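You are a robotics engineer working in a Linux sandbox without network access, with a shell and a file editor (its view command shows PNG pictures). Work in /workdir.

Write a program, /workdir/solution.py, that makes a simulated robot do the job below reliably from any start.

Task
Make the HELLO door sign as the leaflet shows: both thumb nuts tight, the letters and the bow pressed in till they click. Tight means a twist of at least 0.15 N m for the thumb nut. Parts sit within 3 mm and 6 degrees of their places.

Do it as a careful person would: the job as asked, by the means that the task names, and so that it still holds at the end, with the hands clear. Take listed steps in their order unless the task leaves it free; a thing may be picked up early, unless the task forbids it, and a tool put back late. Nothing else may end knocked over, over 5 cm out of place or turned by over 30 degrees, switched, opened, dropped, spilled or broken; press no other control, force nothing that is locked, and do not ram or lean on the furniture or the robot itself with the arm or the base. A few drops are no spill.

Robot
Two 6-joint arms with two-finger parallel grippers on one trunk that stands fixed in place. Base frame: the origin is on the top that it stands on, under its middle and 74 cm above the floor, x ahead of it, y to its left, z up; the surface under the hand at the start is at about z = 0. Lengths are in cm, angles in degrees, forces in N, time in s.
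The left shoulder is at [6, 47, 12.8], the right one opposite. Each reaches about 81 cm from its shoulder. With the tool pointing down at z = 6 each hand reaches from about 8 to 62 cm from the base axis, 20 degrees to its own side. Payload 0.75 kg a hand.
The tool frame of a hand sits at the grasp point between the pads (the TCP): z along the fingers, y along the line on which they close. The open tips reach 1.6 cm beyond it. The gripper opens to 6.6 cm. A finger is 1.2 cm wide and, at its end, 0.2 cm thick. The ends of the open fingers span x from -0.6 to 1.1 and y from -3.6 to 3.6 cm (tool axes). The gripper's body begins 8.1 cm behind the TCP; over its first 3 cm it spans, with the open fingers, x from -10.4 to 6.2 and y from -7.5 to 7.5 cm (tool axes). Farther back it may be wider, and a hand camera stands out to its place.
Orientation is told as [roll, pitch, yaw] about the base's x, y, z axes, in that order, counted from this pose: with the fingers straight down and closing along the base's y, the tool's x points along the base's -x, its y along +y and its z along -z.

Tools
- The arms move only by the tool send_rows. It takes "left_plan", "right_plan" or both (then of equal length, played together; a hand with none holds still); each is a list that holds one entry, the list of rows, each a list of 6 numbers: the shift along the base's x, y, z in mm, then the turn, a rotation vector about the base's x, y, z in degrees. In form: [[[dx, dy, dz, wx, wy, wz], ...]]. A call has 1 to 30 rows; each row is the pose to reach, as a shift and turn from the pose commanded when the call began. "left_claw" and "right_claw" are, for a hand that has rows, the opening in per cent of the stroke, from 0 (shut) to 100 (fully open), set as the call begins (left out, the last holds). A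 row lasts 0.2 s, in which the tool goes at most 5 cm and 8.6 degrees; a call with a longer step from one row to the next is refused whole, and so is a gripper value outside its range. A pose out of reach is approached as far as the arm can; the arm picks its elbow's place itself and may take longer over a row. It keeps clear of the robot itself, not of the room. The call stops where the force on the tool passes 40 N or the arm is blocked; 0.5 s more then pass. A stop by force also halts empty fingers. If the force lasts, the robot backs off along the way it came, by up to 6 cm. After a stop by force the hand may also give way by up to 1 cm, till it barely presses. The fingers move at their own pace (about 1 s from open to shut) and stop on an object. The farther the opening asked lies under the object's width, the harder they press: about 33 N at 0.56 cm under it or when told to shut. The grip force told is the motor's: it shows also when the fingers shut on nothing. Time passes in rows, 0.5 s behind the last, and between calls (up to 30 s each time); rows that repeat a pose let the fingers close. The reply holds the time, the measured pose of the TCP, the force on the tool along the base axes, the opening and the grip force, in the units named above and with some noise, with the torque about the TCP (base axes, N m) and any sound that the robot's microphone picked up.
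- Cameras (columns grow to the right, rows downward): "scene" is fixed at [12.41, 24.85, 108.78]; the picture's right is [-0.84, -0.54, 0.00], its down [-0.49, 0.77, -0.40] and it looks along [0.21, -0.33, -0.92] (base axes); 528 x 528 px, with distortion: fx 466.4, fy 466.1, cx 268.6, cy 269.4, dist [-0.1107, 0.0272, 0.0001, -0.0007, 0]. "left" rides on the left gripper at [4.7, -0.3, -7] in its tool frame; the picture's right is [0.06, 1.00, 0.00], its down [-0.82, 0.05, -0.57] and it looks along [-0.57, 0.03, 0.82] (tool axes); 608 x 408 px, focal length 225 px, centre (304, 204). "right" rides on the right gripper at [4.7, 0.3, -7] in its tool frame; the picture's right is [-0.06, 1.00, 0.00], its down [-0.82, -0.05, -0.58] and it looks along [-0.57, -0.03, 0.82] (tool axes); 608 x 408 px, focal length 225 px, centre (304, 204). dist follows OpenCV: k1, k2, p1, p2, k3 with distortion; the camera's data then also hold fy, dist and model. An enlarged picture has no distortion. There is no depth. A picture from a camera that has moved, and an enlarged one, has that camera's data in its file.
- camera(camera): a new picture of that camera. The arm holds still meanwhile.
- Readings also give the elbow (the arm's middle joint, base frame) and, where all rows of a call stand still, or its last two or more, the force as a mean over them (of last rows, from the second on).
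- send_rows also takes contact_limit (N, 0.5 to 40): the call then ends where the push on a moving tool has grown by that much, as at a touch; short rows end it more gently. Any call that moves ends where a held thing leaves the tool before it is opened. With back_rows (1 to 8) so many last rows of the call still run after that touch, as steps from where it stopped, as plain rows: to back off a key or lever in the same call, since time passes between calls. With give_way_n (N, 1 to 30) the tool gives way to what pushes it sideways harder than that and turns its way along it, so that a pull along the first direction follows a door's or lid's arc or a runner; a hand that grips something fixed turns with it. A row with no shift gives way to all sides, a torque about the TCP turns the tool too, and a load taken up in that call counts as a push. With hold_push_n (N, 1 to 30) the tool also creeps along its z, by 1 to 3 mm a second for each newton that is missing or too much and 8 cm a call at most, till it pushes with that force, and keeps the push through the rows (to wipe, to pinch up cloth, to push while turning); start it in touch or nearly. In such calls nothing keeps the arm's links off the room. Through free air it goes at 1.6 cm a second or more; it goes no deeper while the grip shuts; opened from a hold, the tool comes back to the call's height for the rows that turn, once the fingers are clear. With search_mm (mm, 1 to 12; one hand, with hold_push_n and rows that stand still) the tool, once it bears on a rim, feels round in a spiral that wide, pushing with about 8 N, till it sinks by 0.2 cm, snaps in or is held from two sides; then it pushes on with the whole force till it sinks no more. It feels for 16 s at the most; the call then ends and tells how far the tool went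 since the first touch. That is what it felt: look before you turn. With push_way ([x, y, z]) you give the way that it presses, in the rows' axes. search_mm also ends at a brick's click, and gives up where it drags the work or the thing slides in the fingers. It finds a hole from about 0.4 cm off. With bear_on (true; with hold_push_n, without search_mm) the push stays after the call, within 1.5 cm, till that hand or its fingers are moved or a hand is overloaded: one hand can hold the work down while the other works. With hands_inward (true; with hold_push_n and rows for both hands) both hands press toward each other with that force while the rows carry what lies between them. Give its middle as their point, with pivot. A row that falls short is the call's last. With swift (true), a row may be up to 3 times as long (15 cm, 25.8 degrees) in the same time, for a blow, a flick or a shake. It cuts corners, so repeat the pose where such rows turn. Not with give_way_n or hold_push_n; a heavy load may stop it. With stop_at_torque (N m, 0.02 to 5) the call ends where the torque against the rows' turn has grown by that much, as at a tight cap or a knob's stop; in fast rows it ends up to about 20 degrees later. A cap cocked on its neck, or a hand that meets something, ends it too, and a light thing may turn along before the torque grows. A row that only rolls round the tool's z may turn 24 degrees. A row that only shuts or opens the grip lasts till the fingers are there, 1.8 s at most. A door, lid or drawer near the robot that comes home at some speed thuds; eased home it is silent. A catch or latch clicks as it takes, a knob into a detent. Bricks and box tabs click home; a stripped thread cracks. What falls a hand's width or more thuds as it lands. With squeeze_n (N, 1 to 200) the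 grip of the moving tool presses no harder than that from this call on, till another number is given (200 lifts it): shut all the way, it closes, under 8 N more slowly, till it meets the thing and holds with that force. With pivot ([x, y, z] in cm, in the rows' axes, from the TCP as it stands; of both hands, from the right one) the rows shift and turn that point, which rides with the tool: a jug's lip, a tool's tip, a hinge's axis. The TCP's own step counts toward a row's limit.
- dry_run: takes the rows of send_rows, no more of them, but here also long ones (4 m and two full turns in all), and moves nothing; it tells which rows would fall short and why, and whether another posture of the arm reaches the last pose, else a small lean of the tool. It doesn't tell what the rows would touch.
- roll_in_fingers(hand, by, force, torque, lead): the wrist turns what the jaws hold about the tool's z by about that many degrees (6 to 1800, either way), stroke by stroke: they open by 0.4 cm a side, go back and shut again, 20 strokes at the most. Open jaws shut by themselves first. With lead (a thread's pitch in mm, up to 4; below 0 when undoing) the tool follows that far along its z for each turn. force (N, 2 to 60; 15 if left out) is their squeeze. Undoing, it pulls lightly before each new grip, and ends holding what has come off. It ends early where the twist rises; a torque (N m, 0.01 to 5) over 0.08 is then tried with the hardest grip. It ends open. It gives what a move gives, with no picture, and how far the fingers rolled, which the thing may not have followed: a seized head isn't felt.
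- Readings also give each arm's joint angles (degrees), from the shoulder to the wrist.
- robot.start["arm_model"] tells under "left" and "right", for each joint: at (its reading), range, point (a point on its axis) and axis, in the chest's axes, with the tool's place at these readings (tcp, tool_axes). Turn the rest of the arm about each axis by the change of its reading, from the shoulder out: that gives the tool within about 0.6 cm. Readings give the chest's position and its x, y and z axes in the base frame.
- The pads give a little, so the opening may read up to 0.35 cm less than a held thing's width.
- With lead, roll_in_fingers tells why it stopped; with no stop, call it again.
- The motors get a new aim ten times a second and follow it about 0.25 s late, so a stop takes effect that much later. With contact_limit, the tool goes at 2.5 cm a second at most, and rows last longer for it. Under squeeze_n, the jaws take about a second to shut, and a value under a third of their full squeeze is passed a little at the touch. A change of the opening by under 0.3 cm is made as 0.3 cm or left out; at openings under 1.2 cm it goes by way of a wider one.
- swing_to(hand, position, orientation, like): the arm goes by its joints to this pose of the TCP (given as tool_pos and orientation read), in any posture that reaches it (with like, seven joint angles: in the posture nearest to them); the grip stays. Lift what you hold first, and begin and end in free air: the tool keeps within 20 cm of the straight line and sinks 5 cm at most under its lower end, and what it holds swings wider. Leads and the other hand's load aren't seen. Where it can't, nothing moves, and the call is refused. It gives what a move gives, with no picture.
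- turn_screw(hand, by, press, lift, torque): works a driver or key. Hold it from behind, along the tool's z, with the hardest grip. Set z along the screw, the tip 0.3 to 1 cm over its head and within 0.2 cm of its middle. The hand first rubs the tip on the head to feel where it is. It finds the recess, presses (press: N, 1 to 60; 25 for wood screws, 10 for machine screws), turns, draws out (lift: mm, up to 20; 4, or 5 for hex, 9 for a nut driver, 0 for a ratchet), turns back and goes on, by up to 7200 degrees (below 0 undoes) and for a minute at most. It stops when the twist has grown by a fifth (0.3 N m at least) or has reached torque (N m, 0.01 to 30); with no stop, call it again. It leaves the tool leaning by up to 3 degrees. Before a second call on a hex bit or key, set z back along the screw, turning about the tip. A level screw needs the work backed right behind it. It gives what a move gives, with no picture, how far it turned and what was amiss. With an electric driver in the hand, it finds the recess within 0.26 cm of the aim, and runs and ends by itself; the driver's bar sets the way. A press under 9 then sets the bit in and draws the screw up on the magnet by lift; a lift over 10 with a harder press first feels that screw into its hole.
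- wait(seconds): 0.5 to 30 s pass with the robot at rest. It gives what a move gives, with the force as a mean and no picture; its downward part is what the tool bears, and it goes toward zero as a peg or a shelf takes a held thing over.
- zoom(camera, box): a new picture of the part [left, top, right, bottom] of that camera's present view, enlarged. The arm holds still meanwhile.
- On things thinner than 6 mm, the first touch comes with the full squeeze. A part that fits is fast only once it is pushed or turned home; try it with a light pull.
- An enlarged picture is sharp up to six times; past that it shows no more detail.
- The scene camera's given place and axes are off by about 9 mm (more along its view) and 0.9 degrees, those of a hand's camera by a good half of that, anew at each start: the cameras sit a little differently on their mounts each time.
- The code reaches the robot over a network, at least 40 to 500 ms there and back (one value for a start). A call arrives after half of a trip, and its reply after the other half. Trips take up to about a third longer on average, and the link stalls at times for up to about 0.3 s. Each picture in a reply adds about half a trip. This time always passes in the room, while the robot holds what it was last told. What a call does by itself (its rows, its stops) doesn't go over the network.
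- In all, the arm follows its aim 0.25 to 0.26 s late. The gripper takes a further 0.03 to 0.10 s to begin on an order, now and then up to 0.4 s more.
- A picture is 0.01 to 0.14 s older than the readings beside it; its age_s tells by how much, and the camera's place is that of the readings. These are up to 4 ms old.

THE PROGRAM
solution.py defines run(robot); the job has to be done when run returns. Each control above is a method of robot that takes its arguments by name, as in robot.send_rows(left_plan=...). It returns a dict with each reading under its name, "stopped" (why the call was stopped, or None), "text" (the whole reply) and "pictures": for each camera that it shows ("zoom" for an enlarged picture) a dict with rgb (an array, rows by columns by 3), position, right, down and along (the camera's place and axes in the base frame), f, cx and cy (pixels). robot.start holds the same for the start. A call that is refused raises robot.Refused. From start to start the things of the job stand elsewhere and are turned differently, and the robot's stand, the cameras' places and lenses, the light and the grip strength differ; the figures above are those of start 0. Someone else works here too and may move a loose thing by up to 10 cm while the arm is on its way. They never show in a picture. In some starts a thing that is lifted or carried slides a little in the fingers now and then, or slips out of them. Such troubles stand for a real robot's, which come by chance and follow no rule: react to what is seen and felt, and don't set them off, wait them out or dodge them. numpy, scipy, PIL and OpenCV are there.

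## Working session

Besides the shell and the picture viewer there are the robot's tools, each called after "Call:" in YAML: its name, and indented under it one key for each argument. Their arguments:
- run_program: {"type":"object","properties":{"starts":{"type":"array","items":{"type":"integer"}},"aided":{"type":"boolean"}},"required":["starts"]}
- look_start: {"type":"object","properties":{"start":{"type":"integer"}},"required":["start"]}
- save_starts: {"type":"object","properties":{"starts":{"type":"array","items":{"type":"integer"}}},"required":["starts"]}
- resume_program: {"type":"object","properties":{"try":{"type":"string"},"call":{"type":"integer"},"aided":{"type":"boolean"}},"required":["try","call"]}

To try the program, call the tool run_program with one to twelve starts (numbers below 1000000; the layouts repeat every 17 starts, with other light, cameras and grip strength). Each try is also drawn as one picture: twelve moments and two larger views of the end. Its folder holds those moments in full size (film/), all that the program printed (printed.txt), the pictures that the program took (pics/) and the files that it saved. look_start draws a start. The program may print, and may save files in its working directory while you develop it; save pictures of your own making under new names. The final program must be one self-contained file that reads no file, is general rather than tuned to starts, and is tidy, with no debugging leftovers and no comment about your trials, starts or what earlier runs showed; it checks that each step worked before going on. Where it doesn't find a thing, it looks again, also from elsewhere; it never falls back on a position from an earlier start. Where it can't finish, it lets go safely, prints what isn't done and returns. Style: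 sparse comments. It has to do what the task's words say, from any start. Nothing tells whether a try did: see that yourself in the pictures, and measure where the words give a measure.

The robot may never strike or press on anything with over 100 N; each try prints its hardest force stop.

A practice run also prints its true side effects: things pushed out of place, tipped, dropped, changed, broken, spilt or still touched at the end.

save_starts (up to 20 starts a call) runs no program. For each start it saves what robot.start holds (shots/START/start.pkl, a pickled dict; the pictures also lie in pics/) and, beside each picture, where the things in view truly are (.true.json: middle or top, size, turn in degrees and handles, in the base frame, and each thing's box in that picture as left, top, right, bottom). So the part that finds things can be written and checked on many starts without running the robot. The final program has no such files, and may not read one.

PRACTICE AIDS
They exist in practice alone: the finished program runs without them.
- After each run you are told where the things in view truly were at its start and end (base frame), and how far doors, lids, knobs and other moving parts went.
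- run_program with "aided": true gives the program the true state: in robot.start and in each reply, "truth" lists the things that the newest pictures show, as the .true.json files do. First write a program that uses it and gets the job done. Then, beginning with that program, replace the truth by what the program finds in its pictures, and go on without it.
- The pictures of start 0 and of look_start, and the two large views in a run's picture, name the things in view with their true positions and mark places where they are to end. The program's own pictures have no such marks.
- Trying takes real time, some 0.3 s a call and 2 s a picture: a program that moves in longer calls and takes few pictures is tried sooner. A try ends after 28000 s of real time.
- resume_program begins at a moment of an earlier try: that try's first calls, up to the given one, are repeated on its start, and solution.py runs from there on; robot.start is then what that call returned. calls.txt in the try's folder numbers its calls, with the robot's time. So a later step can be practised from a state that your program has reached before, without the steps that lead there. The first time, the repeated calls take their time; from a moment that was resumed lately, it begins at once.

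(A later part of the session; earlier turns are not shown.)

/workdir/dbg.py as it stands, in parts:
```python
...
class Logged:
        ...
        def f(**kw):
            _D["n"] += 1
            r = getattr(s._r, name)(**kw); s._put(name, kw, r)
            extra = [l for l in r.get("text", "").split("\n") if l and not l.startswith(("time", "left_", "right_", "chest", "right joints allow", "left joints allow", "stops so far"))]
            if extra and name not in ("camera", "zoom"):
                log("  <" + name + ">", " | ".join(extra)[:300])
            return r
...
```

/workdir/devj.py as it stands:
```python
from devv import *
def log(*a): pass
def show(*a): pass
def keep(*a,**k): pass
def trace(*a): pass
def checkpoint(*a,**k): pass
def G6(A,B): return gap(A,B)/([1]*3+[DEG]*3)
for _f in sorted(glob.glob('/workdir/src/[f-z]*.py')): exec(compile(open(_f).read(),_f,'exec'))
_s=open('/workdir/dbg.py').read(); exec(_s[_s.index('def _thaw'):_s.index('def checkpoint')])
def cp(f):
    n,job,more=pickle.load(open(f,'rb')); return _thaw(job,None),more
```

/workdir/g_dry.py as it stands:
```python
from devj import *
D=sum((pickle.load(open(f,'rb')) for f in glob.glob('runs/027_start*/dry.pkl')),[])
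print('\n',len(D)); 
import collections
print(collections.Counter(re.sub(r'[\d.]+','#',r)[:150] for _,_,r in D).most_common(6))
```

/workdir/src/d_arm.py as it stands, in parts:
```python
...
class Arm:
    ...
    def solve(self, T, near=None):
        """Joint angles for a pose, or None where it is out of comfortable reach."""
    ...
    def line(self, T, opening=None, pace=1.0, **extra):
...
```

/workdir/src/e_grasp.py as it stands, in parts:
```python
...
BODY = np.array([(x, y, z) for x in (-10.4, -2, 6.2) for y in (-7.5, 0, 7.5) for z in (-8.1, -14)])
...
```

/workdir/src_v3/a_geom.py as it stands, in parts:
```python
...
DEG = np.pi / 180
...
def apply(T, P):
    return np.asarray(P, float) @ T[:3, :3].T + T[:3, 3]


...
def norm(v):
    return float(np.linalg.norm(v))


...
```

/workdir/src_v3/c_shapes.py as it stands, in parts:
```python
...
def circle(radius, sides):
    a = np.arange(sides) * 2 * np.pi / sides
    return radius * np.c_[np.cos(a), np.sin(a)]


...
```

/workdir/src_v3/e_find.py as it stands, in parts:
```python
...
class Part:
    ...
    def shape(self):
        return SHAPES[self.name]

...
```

```bash
cd /workdir && cat src/b_vision.py
```

```text
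# ---------------------------------------------------------------- pictures and outline fitting

class Picture:
    def __init__(self, data):
        self.rgb = np.asarray(data["rgb"], np.float32)
        self.size = np.array(self.rgb.shape[1::-1])
        self.f = float(data["f"])
        self.centre = np.array([data["cx"], data["cy"]], float) - 0.5
        self.lens = np.array([[self.f, 0, self.centre[0]], [0, self.f, self.centre[1]], [0, 0, 1]])
        self.dist = np.array(data.get("dist", np.zeros(5)), float)
        if self.dist.any():
            self.rgb = cv2.undistort(self.rgb, self.lens, self.dist)
        axes = np.array([data["right"], data["down"], data["along"]], float).T
        self.given = pose(data["position"], Rotation.from_matrix(axes).as_matrix())
        self.pose = self.given
        self.smooth = cv2.GaussianBlur(self.rgb, (0, 0), 0.7)
        self.hidden = np.zeros(self.rgb.shape[:2], np.uint8)

    def pixel(self, Q):
        return self.f * Q[..., :2] / np.maximum(Q[..., 2:], 0.3) + self.centre

    def project(self, P):
        return self.pixel(apply(inv(self.pose), P))

    def ray(self, uv):
        return unit(self.pose[:3, :3] @ np.r_[(np.asarray(uv) - self.centre) / self.f, 1])

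    def on_level(self, uv, z):
        d, p = self.ray(uv), self.pose[:3, 3]
        return p + d * (z - p[2]) / d[2]

    def box_round(self, P):
        """The zoom box that holds these points, in the camera's raw picture."""
        Q = apply(inv(self.pose), P)
        uv = cv2.projectPoints(Q, np.zeros(3), np.zeros(3), self.lens, self.dist)[0][:, 0]
        half = self.size / 2 * np.clip((np.ptp(uv, axis=0) / self.size).max(), 1 / 6, 1)
        middle = np.clip((uv.min(0) + uv.max(0)) / 2, half, self.size - half)
        return [int(v) for v in np.r_[middle - half, middle + half]]

    def plan(self, at, half, cell):
        """What a camera in the same place would see of this square when looking straight down."""
        view = copy.copy(self)
        view.size = (2 * np.ones(2) * half / cell).astype(int)
        view.pose, view.f = pose(self.pose[:3, 3], np.diag([1.0, -1, -1])), (self.pose[2, 3] - at[2]) / cell
        view.centre = np.zeros(2)
        view.centre = view.size / 2 - view.project(at)
        ij = np.dstack(np.meshgrid(*map(np.arange, view.size)))
        uv = self.project(apply(view.pose, np.dstack([(ij - view.centre) / view.f, np.ones(ij.shape[:2])])))
        blur = 0.4 * cell * self.f / norm(self.pose[:3, 3] - at)
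        view.rgb = view.smooth = read(cv2.GaussianBlur(self.rgb, (0, 0), max(blur, 0.7)), uv)
        view.hidden = (~self.sees(uv, self.hidden, 1)).astype(np.uint8)
        return view

    def sees(self, uv, mask, margin=4):
        ok = np.all((uv > margin) & (uv < self.size - 1 - margin), axis=-1)
        ij = np.clip(uv, 0, self.size - 1).round().astype(int)
        return ok & (mask[ij[..., 1], ij[..., 0]] == 0)


def read(image, uv):
    uv = uv.astype(np.float32)
    return cv2.remap(image, uv[..., 0], uv[..., 1], cv2.INTER_LINEAR, borderMode=cv2.BORDER_REPLICATE)


class Shape:
    """Flat faces (each a list of rings) whose outline shows as a step in the tint given (None: in any)."""

    def __init__(self, faces, tint, sheets=(), lines=None, weight=1.0):
        self.tint, self.weight = tint and np.array(tint, np.float32), weight
        self.faces = [[np.asarray(r, float) for r in f] for f in list(faces) + list(sheets)]
        self.two_sided = np.arange(len(self.faces)) >= len(faces)
        self.lines = None if lines is None else np.asarray(lines, float)
        rings = [r for f in self.faces for r in f]
        self.a = np.concatenate(rings)
        self.b = np.concatenate([np.roll(r, -1, 0) for r in rings])
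        self.owner = np.concatenate([[i] * sum(map(len, f)) for i, f in enumerate(self.faces)])
        self.normal = np.array([np.cross(f[0], np.roll(f[0], -1, 0)).sum(0) for f in self.faces])
        self.anchor = np.array([f[0].mean(0) for f in self.faces])
        middles = np.round((self.a + self.b) * 500)
        self.edge_id = np.unique(middles, axis=0, return_inverse=True)[1].ravel()
        self.middle = (self.a.min(0) + self.a.max(0)) / 2

    def facing(self, T):
        eye = inv(T)[:3, 3]
        return self.two_sided | (((eye - self.anchor) * self.normal).sum(1) > 0)

    def draw(self, mask, pic, T):
        T = inv(pic.pose) @ T
        for face, front in zip(self.faces, self.facing(T)):
            if front:
                rings = [np.clip(pic.pixel(apply(T, r)), -8000, 8000) for r in face]
                cv2.fillPoly(mask, [(r * 8).astype(np.int32) for r in rings], 1, shift=3)
        return mask

    @staticmethod
    def spread(pic, T, a, b, spacing):
        """Points along the segments: in the shape's frame, in the picture, and the normals there."""
        n = np.ceil(np.linalg.norm(b - a, axis=1) / 1.5).astype(int)
        i = np.repeat(np.arange(len(a)), n)
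        d = (b - a)[i] / n[i, None]
        a = a[i] + d * (np.arange(len(i)) - np.repeat(np.cumsum(n) - n, n))[:, None]
        qa, qb = apply(T, a), apply(T, a + d)
        ua, ub = pic.pixel(qa), pic.pixel(qb)
        length = np.linalg.norm(ub - ua, axis=1)
        near = np.all((np.maximum(ua, ub) > 0) & (np.minimum(ua, ub) < pic.size), axis=1)
        use = near & (np.minimum(qa[:, 2], qb[:, 2]) > 1)
        n = np.where(use, np.floor(length / spacing + np.arange(len(a)) * 0.618 % 1), 0).astype(int)
        i = np.repeat(np.arange(len(a)), n)
        s = (np.arange(len(i)) - np.repeat(np.cumsum(n) - n, n) + 0.5) / n[i]
        P = a[i] + d[i] * s[:, None]
        along = (ub - ua)[i] / length[i, None]
        return P, pic.pixel(apply(T, P)), along[:, ::-1] * (1, -1)

    def outline(self, pic, T, mask, spacing):
        front = self.facing(T)[self.owner]
        first = np.flatnonzero(front)[np.unique(self.edge_id[front], return_index=True)[1]]
        P, uv, n = self.spread(pic, T, self.a[first], self.b[first], spacing)
        keep = pic.sees(uv, mask)
        P, uv, n = P[keep], uv[keep], n[keep]
        if not len(P):
            return P, uv, n
        a = pic.pixel(apply(T, self.a[front])).astype(np.float32)
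        b = pic.pixel(apply(T, self.b[front])).astype(np.float32)
        starts = np.flatnonzero(np.diff(self.owner[front], prepend=-1))
        probe = np.r_[uv + 0.05 * n, uv - 0.05 * n].astype(np.float32)
        px, py = probe[:, :1], probe[:, 1:]
        rise = b[:, 1] - a[:, 1]
        slope = (b[:, 0] - a[:, 0]) / np.where(rise == 0, 1, rise)
        crossed = ((a[:, 1] > py) != (b[:, 1] > py)) & (px < a[:, 0] + (py - a[:, 1]) * slope)
        plus, minus = np.logical_xor.reduceat(crossed, starts, axis=1).any(1).reshape(2, -1)
        keep = plus != minus
        return P[keep], uv[keep], (n * np.where(plus, -1, 1)[:, None])[keep]


def profiles(pic, uv, n, reach):
    t = np.arange(-reach - 4, reach + 5.0)
    line = uv[:, None] + t[None, :, None] * n[:, None]
    side = (n[:, ::-1] * (1, -1))[:, None] * 1.5
    colour = (read(pic.smooth, line) + read(pic.smooth, line + side) + read(pic.smooth, line - side)) / 3
    return t, line, colour


def peaks(response, sharp, t, least):
    """The three best peaks of each row: where they lie, and how much each counts."""
    inner = response[:, 1:-1]
    top = np.where((inner > response[:, :-2]) & (inner >= response[:, 2:]), inner, 0)
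    k = np.argsort(-top, axis=1)[:, :3]
    rows = np.arange(len(top))[:, None]
    strength = top[rows, k]
    k = k + 1
    lo, mid, hi = (sharp[rows, k + d] for d in (-1, 0, 1))
    fine = np.clip((hi - lo) / (2 * np.maximum(2 * mid - lo - hi, 0.3 * np.abs(hi - lo) + 1e-6)), -1, 1)
    return t[k] + fine, np.where(strength > least, strength / (strength + 3 * least), 0)


def find_steps(pic, mask, uv, n, reach, tint):
    t, line, colour = profiles(pic, uv, n, reach)
    level = np.log(colour + 10)
    drop = (level[:, :-4] + level[:, 1:-3] - level[:, 3:-1] - level[:, 4:]) / 2
    response = np.linalg.norm(drop, axis=2) / 3 if tint is None else drop @ tint
    sharp = np.linalg.norm(colour[:, 1:-3] - colour[:, 3:-1], axis=2)
    seen = pic.sees(line, mask, 0)
    return peaks(response * (seen[:, :-4] & seen[:, 4:]), sharp, t[2:-2], 0.04)


def find_lines(pic, mask, uv, n, reach):
    t, line, colour = profiles(pic, uv, n, reach + 2)
    level = np.log(colour.mean(2) + 10)
    core = (level[:, 3:-5] + 2 * level[:, 4:-4] + level[:, 5:-3]) / 4
    response = np.minimum(level[:, :-8], level[:, 8:]) - core
    seen = pic.sees(line, mask, 0)
    return peaks(response * (seen[:, :-8] & seen[:, 8:]), -core, t[4:-4], 0.015)


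class Sight:
    """One shape in one picture; `covers` lists (shape, pose) pairs that may hide it."""

    def __init__(self, pic, shape, covers=(), offset=None):
        self.pic, self.shape = pic, shape
        self.offset = np.eye(4) if offset is None else offset
        self.mask = pic.hidden
        if covers:
            mask = np.zeros_like(pic.hidden)
            for other, T in covers:
                other.draw(mask, pic, T)
            self.mask = pic.hidden | cv2.dilate(mask, np.ones((7, 7), np.uint8))

    def measure(self, T, reach, spacing):
        pic, shape = self.pic, self.shape
        T = inv(pic.pose) @ T @ self.offset
        parts = []
        P, uv, n = shape.outline(pic, T, self.mask, spacing)
        if len(P):
            parts.append((P, uv, n) + find_steps(pic, self.mask, uv, n, reach, shape.tint))
        if shape.lines is not None:
            P, uv, n = shape.spread(pic, T, shape.lines[:, 0], shape.lines[:, 1], spacing)
            keep = pic.sees(uv, self.mask)
            P, uv, n = P[keep], uv[keep], n[keep]
            if len(P):
                parts.append((P, uv, n) + find_lines(pic, self.mask, uv, n, reach))
        if not parts:
            return 0
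        P, uv, self.n, self.found, self.strength = (np.concatenate(x) for x in zip(*parts))
        self.P = apply(self.offset, P)
        self.found = self.found + (uv * self.n).sum(1)[:, None]
        return len(P)

    def residuals(self, T, scale):
        """Misses in pixels, their weights, and their change with a step of the pose."""
        T = inv(self.pic.pose) @ T
        Q = apply(T, self.P)
        miss = self.found - (self.pic.pixel(Q) * self.n).sum(1)[:, None]
        weight = self.strength / (1 + (miss / scale) ** 2) ** 2
        rows, best = np.arange(len(Q)), weight.argmax(1)
        g = np.c_[self.n, -(self.n * Q[:, :2]).sum(1) / Q[:, 2]] * (self.pic.f / Q[:, 2:])
        g = g @ T[:3, :3]
        return miss[rows, best], weight[rows, best], np.c_[g, np.cross(self.P, g)]


class Fit:
    """A pose, the share of the outline found there, and the uncertainty (cm, rad; own axes)."""

    def __init__(self, T, share=0.0, count=0, info=None):
        self.T, self.share, self.count = T, share, count
        self.sd = np.full(6, 9.0) if info is None else np.sqrt(np.diag(np.linalg.inv(info)))


def fit(sights, T, sd, reaches=(12, 6, 3, 3), prior=None, spacing=5):
    """Moves pose T until the outlines lie on the edges seen; sd tells how far the prior may be off."""
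    prior = T if prior is None else prior
    firm = np.diag(1 / np.asarray(sd, float) ** 2)
    for reach in reaches:
        seen = [s for s in sights if s.measure(T, reach, spacing * (1.6 if reach > 4 else 1))]
        if not seen:
            return Fit(T)
        for scale in np.maximum(reach * np.array([0.8, 0.6, 0.45, 0.35]), 1.2):
            info, pull = firm.copy(), firm @ gap(T, prior)
            misses = []
            for s in seen:
                miss, weight, J = s.residuals(T, scale)
                misses.append(np.where(weight > 0, np.abs(miss), 99))
                weight = weight * s.shape.weight / scale ** 2
                info += J.T @ (J * weight[:, None])
                pull += J.T @ (weight * miss)
            T = T @ step(np.linalg.solve(info, pull))
    misses = np.concatenate(misses)
    return Fit(T, float(np.mean(1 / (1 + (misses / 1.8) ** 4))), len(misses), info)


def slide(sights, T, span, turns=(0,), keep=1):
    """The poses near T, shifted across the view by up to span and turned about z, that suit the picture best."""
    pic = sights[0].pic
    centre = sights[0].shape.middle
    depth = apply(inv(pic.pose) @ T, centre)[2]
    reach = span * pic.f / depth
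    shrink = max(1.0, reach / 22)
    small = cv2.resize(pic.rgb, None, fx=1 / shrink, fy=1 / shrink, interpolation=cv2.INTER_AREA)
    small = np.log(cv2.GaussianBlur(small, (0, 0), 1.0) + 10)
    cover = cv2.resize(sights[0].mask.astype(np.float32), small.shape[1::-1], interpolation=cv2.INTER_AREA)
    clear = cv2.dilate(cover, np.ones((5, 5), np.uint8)) < 0.1
    slopes = []
    for s in sights:
        level = small @ s.shape.tint
        g = np.dstack([cv2.Sobel(level, cv2.CV_32F, 1, 0), cv2.Sobel(level, cv2.CV_32F, 0, 1)]) * clear[..., None]
        slopes.append(np.pad(g / (np.linalg.norm(g, axis=2, keepdims=True) + 0.25), ((1, 1), (1, 1), (0, 0))))
    axis = np.arange(-round(reach / shrink), round(reach / shrink) + 1)
    shifts = np.stack(np.meshgrid(axis, axis), -1).reshape(-1, 2)
    found = []
    for angle in turns:
        U = T @ pose(centre) @ turn(Z * angle) @ pose(-centre)
        score, count = np.zeros(len(shifts)), 1
        for s, g in zip(sights, slopes):
            _, uv, n = s.shape.outline(pic, inv(pic.pose) @ U @ s.offset, np.zeros_like(s.mask), max(6, 2 * shrink))
            if len(uv):
                seen = read(g, (uv[None] + 0.5) / shrink + 0.5 + shifts[:, None])
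                score += (np.maximum(-(seen * n).sum(2), 0) ** 2).sum(1)
                count += len(uv)
        best = score.argmax()
        move = pic.pose[:3, :3] @ np.r_[shifts[best] * shrink * depth / pic.f, 0]
        found.append((score[best] / count, pose(move) @ U))
    return [U for _, U in sorted(found, key=lambda f: -f[0])[:keep]]
```

```bash
cd /workdir && python3 g_dry.py && cat > g_dry2.py <<'E'
from devj import *
D=sum((pickle.load(open(f,'rb')) for f in glob.glob('runs/027_start*/dry.pkl')),[])
bad=np.array(['body' in r for _,_,r in D])
for B,q,r in D[:40]:
    if 'body' in r: print(r[:400]); break
sh=np.array([6,-47,12.8])
def feats(B,q):
    t=B[:3,3]; out={}
    out['r']=norm((t-sh)[:2]); out['z']=t[2]
    for nm,p in dict(w10=(0,0,-10),w20=(0,0,-20),cam=(4.7,0,-7),back=(-10.4,0,-9)).items():
        out[nm]=norm((apply(B,p)-sh)[:2])
    out['body']=np.linalg.norm((apply(B,BODY)-sh)[:,:2],axis=1).min()
    for i in range(6): out['q%d'%i]=q[i]/DEG
    return out
F=[feats(B,q) for B,q,r in D]
for k in F[0]:
    v=np.array([f[k] for f in F])
    o=np.argsort(v); best=max((max((bad==(v<t)).mean(),(bad==(v>t)).mean()),t) for t in v)
    print(k,'acc %.2f thr %.1f'%best,'bad',np.percentile(v[bad],[0,50,100]).round(1),'ok',np.percentile(v[~bad],[0,50,100]).round(1))
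E
python3 g_dry2.py
```

```text
 265
[('every row is in reach', 189), ("right hand would fall short: row # (row #: the arm would meet the robot's body; short by # cm and # degrees; no clear posture reaches the last pose fr", 61), ('right hand would fall short: row # (row #: joint # at its end (# is at the shoulder); short by # cm and # degrees; another posture of the arm reaches ', 10), ("right hand would fall short: row # (row #: the arm would meet the robot's body; short by # cm and # degrees; another posture of the arm reaches the la", 2), ("right hand would fall short: row #, # (row #: the arm would meet the robot's body; short by # cm and # degrees; no clear posture reaches the last pose", 2), ('right hand would fall short: row #, # (row #: joint # at its end (# is at the shoulder); short by # cm and # degrees; another posture of the arm reach', 1)]
right hand would fall short: row 4 (row 4: the arm would meet the robot's body; short by 1.8 cm and 98.0 degrees; no clear posture reaches the last pose from here; it does with the tool turned by [10.0, 11.0, 1.0] degrees about the base axes)
r acc 0.82 thr 14.6 bad [10.  13.9 18.2] ok [10.3 18.6 24.5]
z acc 0.81 thr 2.4 bad [1.9 2.5 6.2] ok [ 2.1  6.1 12.4]
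w10 acc 0.80 thr 15.8 bad [ 8.  13.9 18.7] ok [ 8.9 18.9 28.6]
w20 acc 0.79 thr 14.0 bad [ 5.  13.7 21.9] ok [ 6.5 19.3 34.2]
cam acc 0.76 thr 8.2 bad [ 6.8 16.  21.6] ok [ 6.3 18.2 29.2]
back acc 0.78 thr 5.9 bad [ 0.9 14.9 24.9] ok [ 4.5 22.4 35.7]
body acc 0.81 thr 4.2 bad [0.3 5.2 9.3] ok [ 0.4  9.5 20.4]
q0 acc 0.76 thr 94.3 bad [-37.8  23.8 110.4] ok [-71.9  21.6  94.3]
q1 acc 0.75 thr 5.2 bad [-57.4 -30.2 -10.5] ok [-61.2 -21.9   5.2]
q2 acc 0.88 thr 154.1 bad [142.5 157.7 173.1] ok [114.6 144.  162.3]
q3 acc 0.76 thr -24.4 bad [-47.8  -2.5  38.1] ok [-34.2   1.   36.5]
q4 acc 0.75 thr 97.2 bad [29.7 53.5 72.3] ok [23.1 64.6 97.2]
q5 acc 0.76 thr -161.4 bad [-166.2   27.6  167.4] ok [-170.2   14.1  168.8]
```

```bash
cd /workdir && cat >> g_dry2.py <<'E'
import itertools
print()
keys=list(F[0]); 
def logit(cols):
    A=np.array([[f[k] for k in cols] for f in F]); mu,sd=A.mean(0),A.std(0); A=np.c_[(A-mu)/sd,np.ones(len(A))]
    w=np.zeros(A.shape[1])
    for _ in range(40):
        p=1/(1+np.exp(-A@w)); w+=np.linalg.solve(A.T@(A*(p*(1-p))[:,None])+0.02*np.eye(len(w)),A.T@(bad-p)-0.02*w)
    return ((A@w>0)==bad).mean(),cols,(w[:-1]/sd).round(3)
R=sorted((logit(c) for n in (2,3) for c in itertools.combinations(keys,n)),key=lambda r:-r[0])
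for r in R[:6]: print(r)
print([r for r in R if len(r[1])==2][:4])
for f,b in sorted(zip(F,bad),key=lambda x:x[0]['q2']):
    if 140<f['q2']<150 and b: print({k:round(v,1) for k,v in f.items()})
E
python3 g_dry2.py | tail -22; grep -n "body" runs/026_start10/log.txt | head -3; grep -n "pre-grasp L" runs/026_start10/log.txt | head -3
```

```text
body acc 0.81 thr 4.2 bad [0.3 5.2 9.3] ok [ 0.4  9.5 20.4]
q0 acc 0.76 thr 94.3 bad [-37.8  23.8 110.4] ok [-71.9  21.6  94.3]
q1 acc 0.75 thr 5.2 bad [-57.4 -30.2 -10.5] ok [-61.2 -21.9   5.2]
q2 acc 0.88 thr 154.1 bad [142.5 157.7 173.1] ok [114.6 144.  162.3]
q3 acc 0.76 thr -24.4 bad [-47.8  -2.5  38.1] ok [-34.2   1.   36.5]
q4 acc 0.75 thr 97.2 bad [29.7 53.5 72.3] ok [23.1 64.6 97.2]
q5 acc 0.76 thr -161.4 bad [-166.2   27.6  167.4] ok [-170.2   14.1  168.8]

(np.float64(0.9169811320754717), ('r', 'z', 'q2'), array([-0.588, -0.395,  0.191]))
(np.float64(0.9169811320754717), ('r', 'w10', 'q2'), array([-1.119,  1.014,  0.499]))
(np.float64(0.9169811320754717), ('r', 'q1', 'q2'), array([-0.609,  0.113,  0.357]))
(np.float64(0.9132075471698113), ('r', 'w20', 'q2'), array([-0.622,  0.529,  0.506]))
(np.float64(0.9132075471698113), ('z', 'w10', 'q4'), array([-0.818, -0.791,  0.062]))
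(np.float64(0.909433962264151), ('r', 'cam', 'q2'), array([-0.695,  0.325,  0.355]))
[(np.float64(0.8981132075471698), ('z', 'w10'), array([-0.613, -0.756])), (np.float64(0.8981132075471698), ('q2', 'q4'), array([0.398, 0.07 ])), (np.float64(0.8905660377358491), ('r', 'q2'), array([-0.394,  0.291])), (np.float64(0.8905660377358491), ('r', 'q4'), array([-0.98 , -0.178]))]
{'r': 15.6, 'z': np.float64(5.9), 'w10': 18.7, 'w20': 21.9, 'cam': 16.2, 'back': 24.9, 'body': np.float64(9.3), 'q0': np.float64(-27.1), 'q1': np.float64(-14.4), 'q2': np.float64(142.5), 'q3': np.float64(-2.5), 'q4': np.float64(70.6), 'q5': np.float64(64.8)}
{'r': 15.5, 'z': np.float64(2.3), 'w10': 18.2, 'w20': 20.9, 'cam': 16.2, 'back': 23.8, 'body': np.float64(9.1), 'q0': np.float64(10.0), 'q1': np.float64(-10.5), 'q2': np.float64(147.4), 'q3': np.float64(-3.0), 'q4': np.float64(59.0), 'q5': np.float64(-63.2)}
{'r': 13.7, 'z': np.float64(5.9), 'w10': 16.0, 'w20': 18.8, 'cam': 12.9, 'back': 23.5, 'body': np.float64(6.2), 'q0': np.float64(33.2), 'q1': np.float64(-20.6), 'q2': np.float64(148.3), 'q3': np.float64(12.4), 'q4': np.float64(69.8), 'q5': np.float64(33.5)}
{'r': 13.0, 'z': np.float64(5.9), 'w10': 15.5, 'w20': 18.1, 'cam': 18.3, 'back': 11.3, 'body': np.float64(3.8), 'q0': np.float64(-17.0), 'q1': np.float64(-23.0), 'q2': np.float64(148.8), 'q3': np.float64(-3.7), 'q4': np.float64(69.0), 'q5': np.float64(-129.3)}
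{'r': 15.7, 'z': np.float64(6.0), 'w10': 16.6, 'w20': 17.5, 'cam': 16.9, 'back': 19.4, 'body': np.float64(9.2), 'q0': np.float64(61.5), 'q1': np.float64(-25.1), 'q2': np.float64(149.1), 'q3': np.float64(5.5), 'q4': np.float64(61.7), 'q5': np.float64(-96.5)}
{'r': 12.1, 'z': np.float64(5.8), 'w10': 15.0, 'w20': 18.3, 'cam': 13.2, 'back': 20.4, 'body': np.float64(6.0), 'q0': np.float64(10.0), 'q1': np.float64(-20.5), 'q2': np.float64(149.7), 'q3': np.float64(-13.2), 'q4': np.float64(72.3), 'q5': np.float64(-49.7)}
{'r': 16.2, 'z': np.float64(5.9), 'w10': 16.6, 'w20': 17.1, 'cam': 15.8, 'back': 22.0, 'body': np.float64(8.4), 'q0': np.float64(40.0), 'q1': np.float64(-26.3), 'q2': np.float64(149.8), 'q3': np.float64(5.9), 'q4': np.float64(59.3), 'q5': np.float64(66.3)}
184:[413 905s]   <send_rows> right hand out of reach, approached as far as the arm can: row 2 (row 2: the arm would meet the robot's body; short by 1.2 cm and 3.0 degrees)
187:[417 910s]   <send_rows> right hand out of reach, approached as far as the arm can: row 2 (row 2: the arm would meet the robot's body; short by 0.8 cm and 2.0 degrees)
190:[421 916s]   <send_rows> right hand out of reach, approached as far as the arm can: row 2 (row 2: the arm would meet the robot's body; short by 1.0 cm and 3.0 degrees)
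159:[377 820s] pre-grasp L 0.3 0.88 [-0.1   0.01  0.16  1.85  1.11  0.06] 1.6 1.73 [0. 0. 0.]
```

```bash
cd /workdir && cat > g_dry3.py <<'E'
from devj import *
D=sum((pickle.load(open(f,'rb')) for f in glob.glob('runs/027_start*/dry.pkl')),[])
im=np.full((500,1500,3),255,np.uint8)
for B,q,r in D:
    t=B[:3,3]; k=0 if t[2]<4 else 1 if t[2]<9 else 2
    P=lambda p:(int(k*500+250-(p[1]+47)*9),int(400-(p[0]-6)*12))
    c=(0,0,255) if 'body' in r else (0,160,0) if 'every' in r else (255,0,0)
    cv2.circle(im,P(t),4,c,-1); cv2.line(im,P(t),P(apply(B,(0,0,-8))),c,1); cv2.line(im,P(t),P(apply(B,(-2,0,0))),(0,0,0),1)
    cv2.circle(im,P((6,-47)),6,(0,0,0),2)
cv2.imwrite('dry.png',im)
E
python3 g_dry3.py; sed -n 160,192p runs/026_start10/log.txt | cut -c1-220
```

```text
[379 824s] at grasp [-0.02  0.03  0.07 -0.07  0.03  0.06]
[380 826s] gripped 4.29 [-0.07 -0.06  0.06  0.04 -0.07  0.06]
[381 828s] checkpoint held5
[386 843s] round 0.98 336 [ 0.02  0.03 -0.01  0.04 -0.36  0.05] [0.02 0.01 0.01 0.06 0.09 0.08]
[387 843s] in hand L 0.93 366 [-0.11 -0.01 -0.03 -0.48  0.08  0.58] [0.18 0.13 0.12]
[387 843s] sign 0.9 263 [ 0.04 -0.01  0.02 -0.   -0.1  -0.05] [0.04 0.01 0.03 0.11 0.1  0.06]
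[389 846s] in hand L 0.91 209 [ 0.03  0.   -0.02  0.89 -0.28  0.44] [0.46 0.27 0.29]
[389 846s] sign 0.75 385 [-0.11 -0.01 -0.02  0.02 -0.22 -0.05] [0.01 0.   0.01 0.11 0.08 0.04]
[389 846s] HOVER L [-0.11 -0.01 -0.02  0.    0.   -0.05]
[391 850s] PECK L 0.1 [34.64 -8.92] [-1.5 -0.6  2.5]
[392 852s] PECK L 0.11 [34.59 -8.95] [-5.9 -8.8 -0.5]
[393 869s]   <send_rows> the right tool went since the first touch: [0.11, -0.13, -0.42]
[394 871s] felt [0.9 3.5 0. ]
[394 871s] PECK L 0.52 [34.79 -9.  ] [0.9 3.5 0. ]
[394 871s] ENTERED L 0 [ 0.07  0.11 -0.08  0.5   1.59  0.17]
[394 871s] down [ 0.07  0.11 -0.08  0.5   1.59  0.17] [0.9 3.5 0. ]
[397 874s] seated? L 0.93 371 [-0.06 -0.    0.1   0.19 -0.07 -0.1 ]
[402 884s] pressed 14 [ 2.06  2.26 14.32] [34.63 -8.44  6.18]
[404 888s]   <send_rows> heard: snap
[404 888s] pressed 22 [ 1.56  1.91 23.82] [34.66 -8.46  6.09]
[405 890s] SNAPPED True [ 0.08 -0.01  0.04 -0.   -0.61  0.16]
[408 893s] seated? L 0.88 375 [ 0.04 -0.03 -0.16  0.82 -2.36  0.1 ]
[408 893s] checkpoint step6
[412 903s] inspect L [ 18.63 -37.85   1.17] [('L', 0.93, array([ 18.85, -37.49,   1.21]), 15)]
[413 905s]   <send_rows> right hand out of reach, approached as far as the arm can: row 2 (row 2: the arm would meet the robot's body; short by 1.2 cm and 3.0 degrees)
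[413 905s] stopped right None ['right hand out of reach, approached as far as the arm can']
[416 909s] inspect L [ 18.85 -37.49   1.21] [('L', 0.93, array([ 18.81, -37.5 ,   1.19]), 15)]
[417 910s]   <send_rows> right hand out of reach, approached as far as the arm can: row 2 (row 2: the arm would meet the robot's body; short by 0.8 cm and 2.0 degrees)
[417 910s] stopped right None ['right hand out of reach, approached as far as the arm can']
[420 914s] inspect L [ 18.81 -37.5    1.19] [('L', 0.93, array([ 18.81, -37.47,   1.2 ]), 15)]
[421 916s]   <send_rows> right hand out of reach, approached as far as the arm can: row 2 (row 2: the arm would meet the robot's body; short by 1.0 cm and 3.0 degrees)
[421 916s] stopped right None ['right hand out of reach, approached as far as the arm can']
[424 920s] inspect L [ 18.81 -37.47   1.2 ] [('L', 0.94, array([ 18.8 , -37.48,   1.17]), 16)]
```

View /workdir/dry.png

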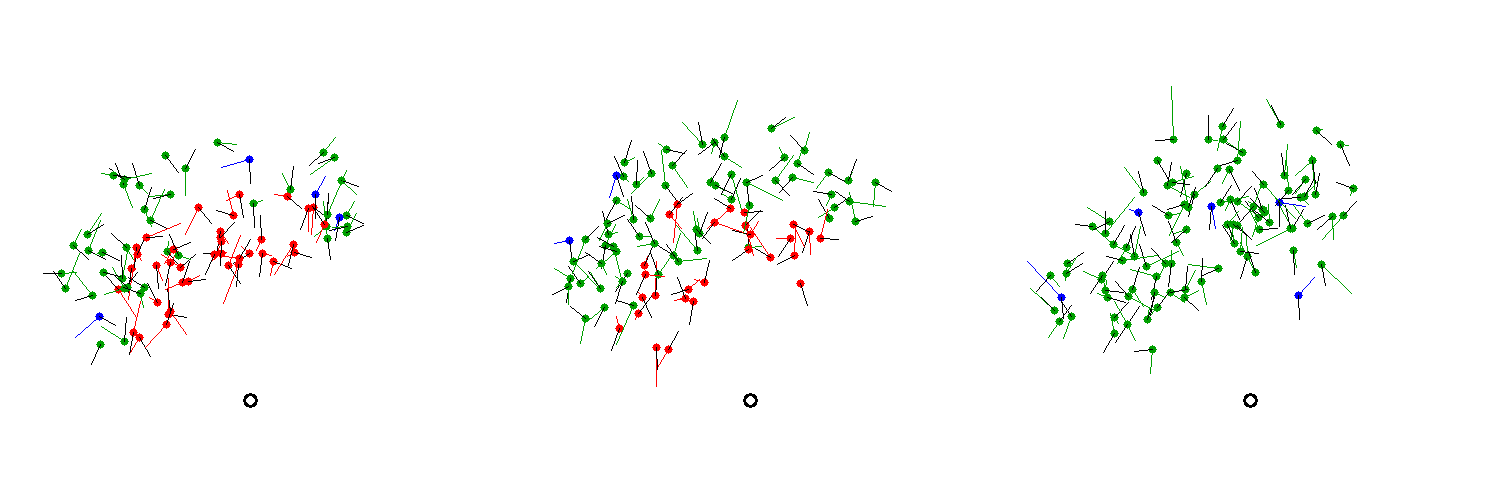

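```bash
cd /workdir && cat > g_dry4.py <<'E'
from devj import *
import itertools
D=sum((pickle.load(open(f,'rb')) for f in glob.glob('runs/027_start*/dry.pkl')),[])
D=[d for d in D if 'body' in d[2] or 'every' in d[2]]
bad=np.array(['body' in r and 'no clear' in r for _,_,r in D])
def score(pts,top,cx=6):
    v=[]
    for B,q,r in D:
        P=apply(B,pts)-(cx,-47,0); P[:,2]=np.maximum(P[:,2]-top,0); v.append(np.linalg.norm(P,axis=1).min())
    v=np.array(v); return max(((bad==(v<t)).mean(),t) for t in v),v
R=[]
for xs in ((0,),(-3,0,3),(-6,0,3),(-6,0,6),(-10.4,0,6.2),(0,5),(-3,0,7)):
  for ys in ((0,),(-4,0,4),(-7.5,0,7.5)):
    for zs in ((-8.1,),(0,-8.1),(-8.1,-11),(-8.1,-14),(-4,)):
      for top in (0,4,8,12.8):
        for cross in (0,1):
          pts=[(x,y,z) for x in xs for y in ys for z in zs if not cross or x==0 or y==0]
          R.append((score(pts,top)[0],xs,ys,zs,top,cross))
R.sort(key=lambda r:-r[0][0])
for r in R[:8]: print(r)
E
python3 g_dry4.py
```

```text
((np.float64(0.9645669291338582), np.float64(14.093584130754197)), (0,), (-4, 0, 4), (-4,), 4, 0)
((np.float64(0.9645669291338582), np.float64(14.093584130754197)), (0,), (-4, 0, 4), (-4,), 4, 1)
((np.float64(0.9566929133858267), np.float64(10.916874203406678)), (-3, 0, 3), (-7.5, 0, 7.5), (-4,), 4, 0)
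((np.float64(0.9566929133858267), np.float64(11.079891457204418)), (-6, 0, 3), (-7.5, 0, 7.5), (-8.1, -11), 8, 1)
((np.float64(0.9566929133858267), np.float64(11.587815890278335)), (-6, 0, 3), (-7.5, 0, 7.5), (-4,), 4, 1)
((np.float64(0.952755905511811), np.float64(16.166312661001317)), (0,), (-4, 0, 4), (-4,), 0, 0)
((np.float64(0.952755905511811), np.float64(16.166312661001317)), (0,), (-4, 0, 4), (-4,), 0, 1)
((np.float64(0.952755905511811), np.float64(13.98923227105504)), (-3, 0, 3), (-7.5, 0, 7.5), (-8.1,), 4, 1)
```

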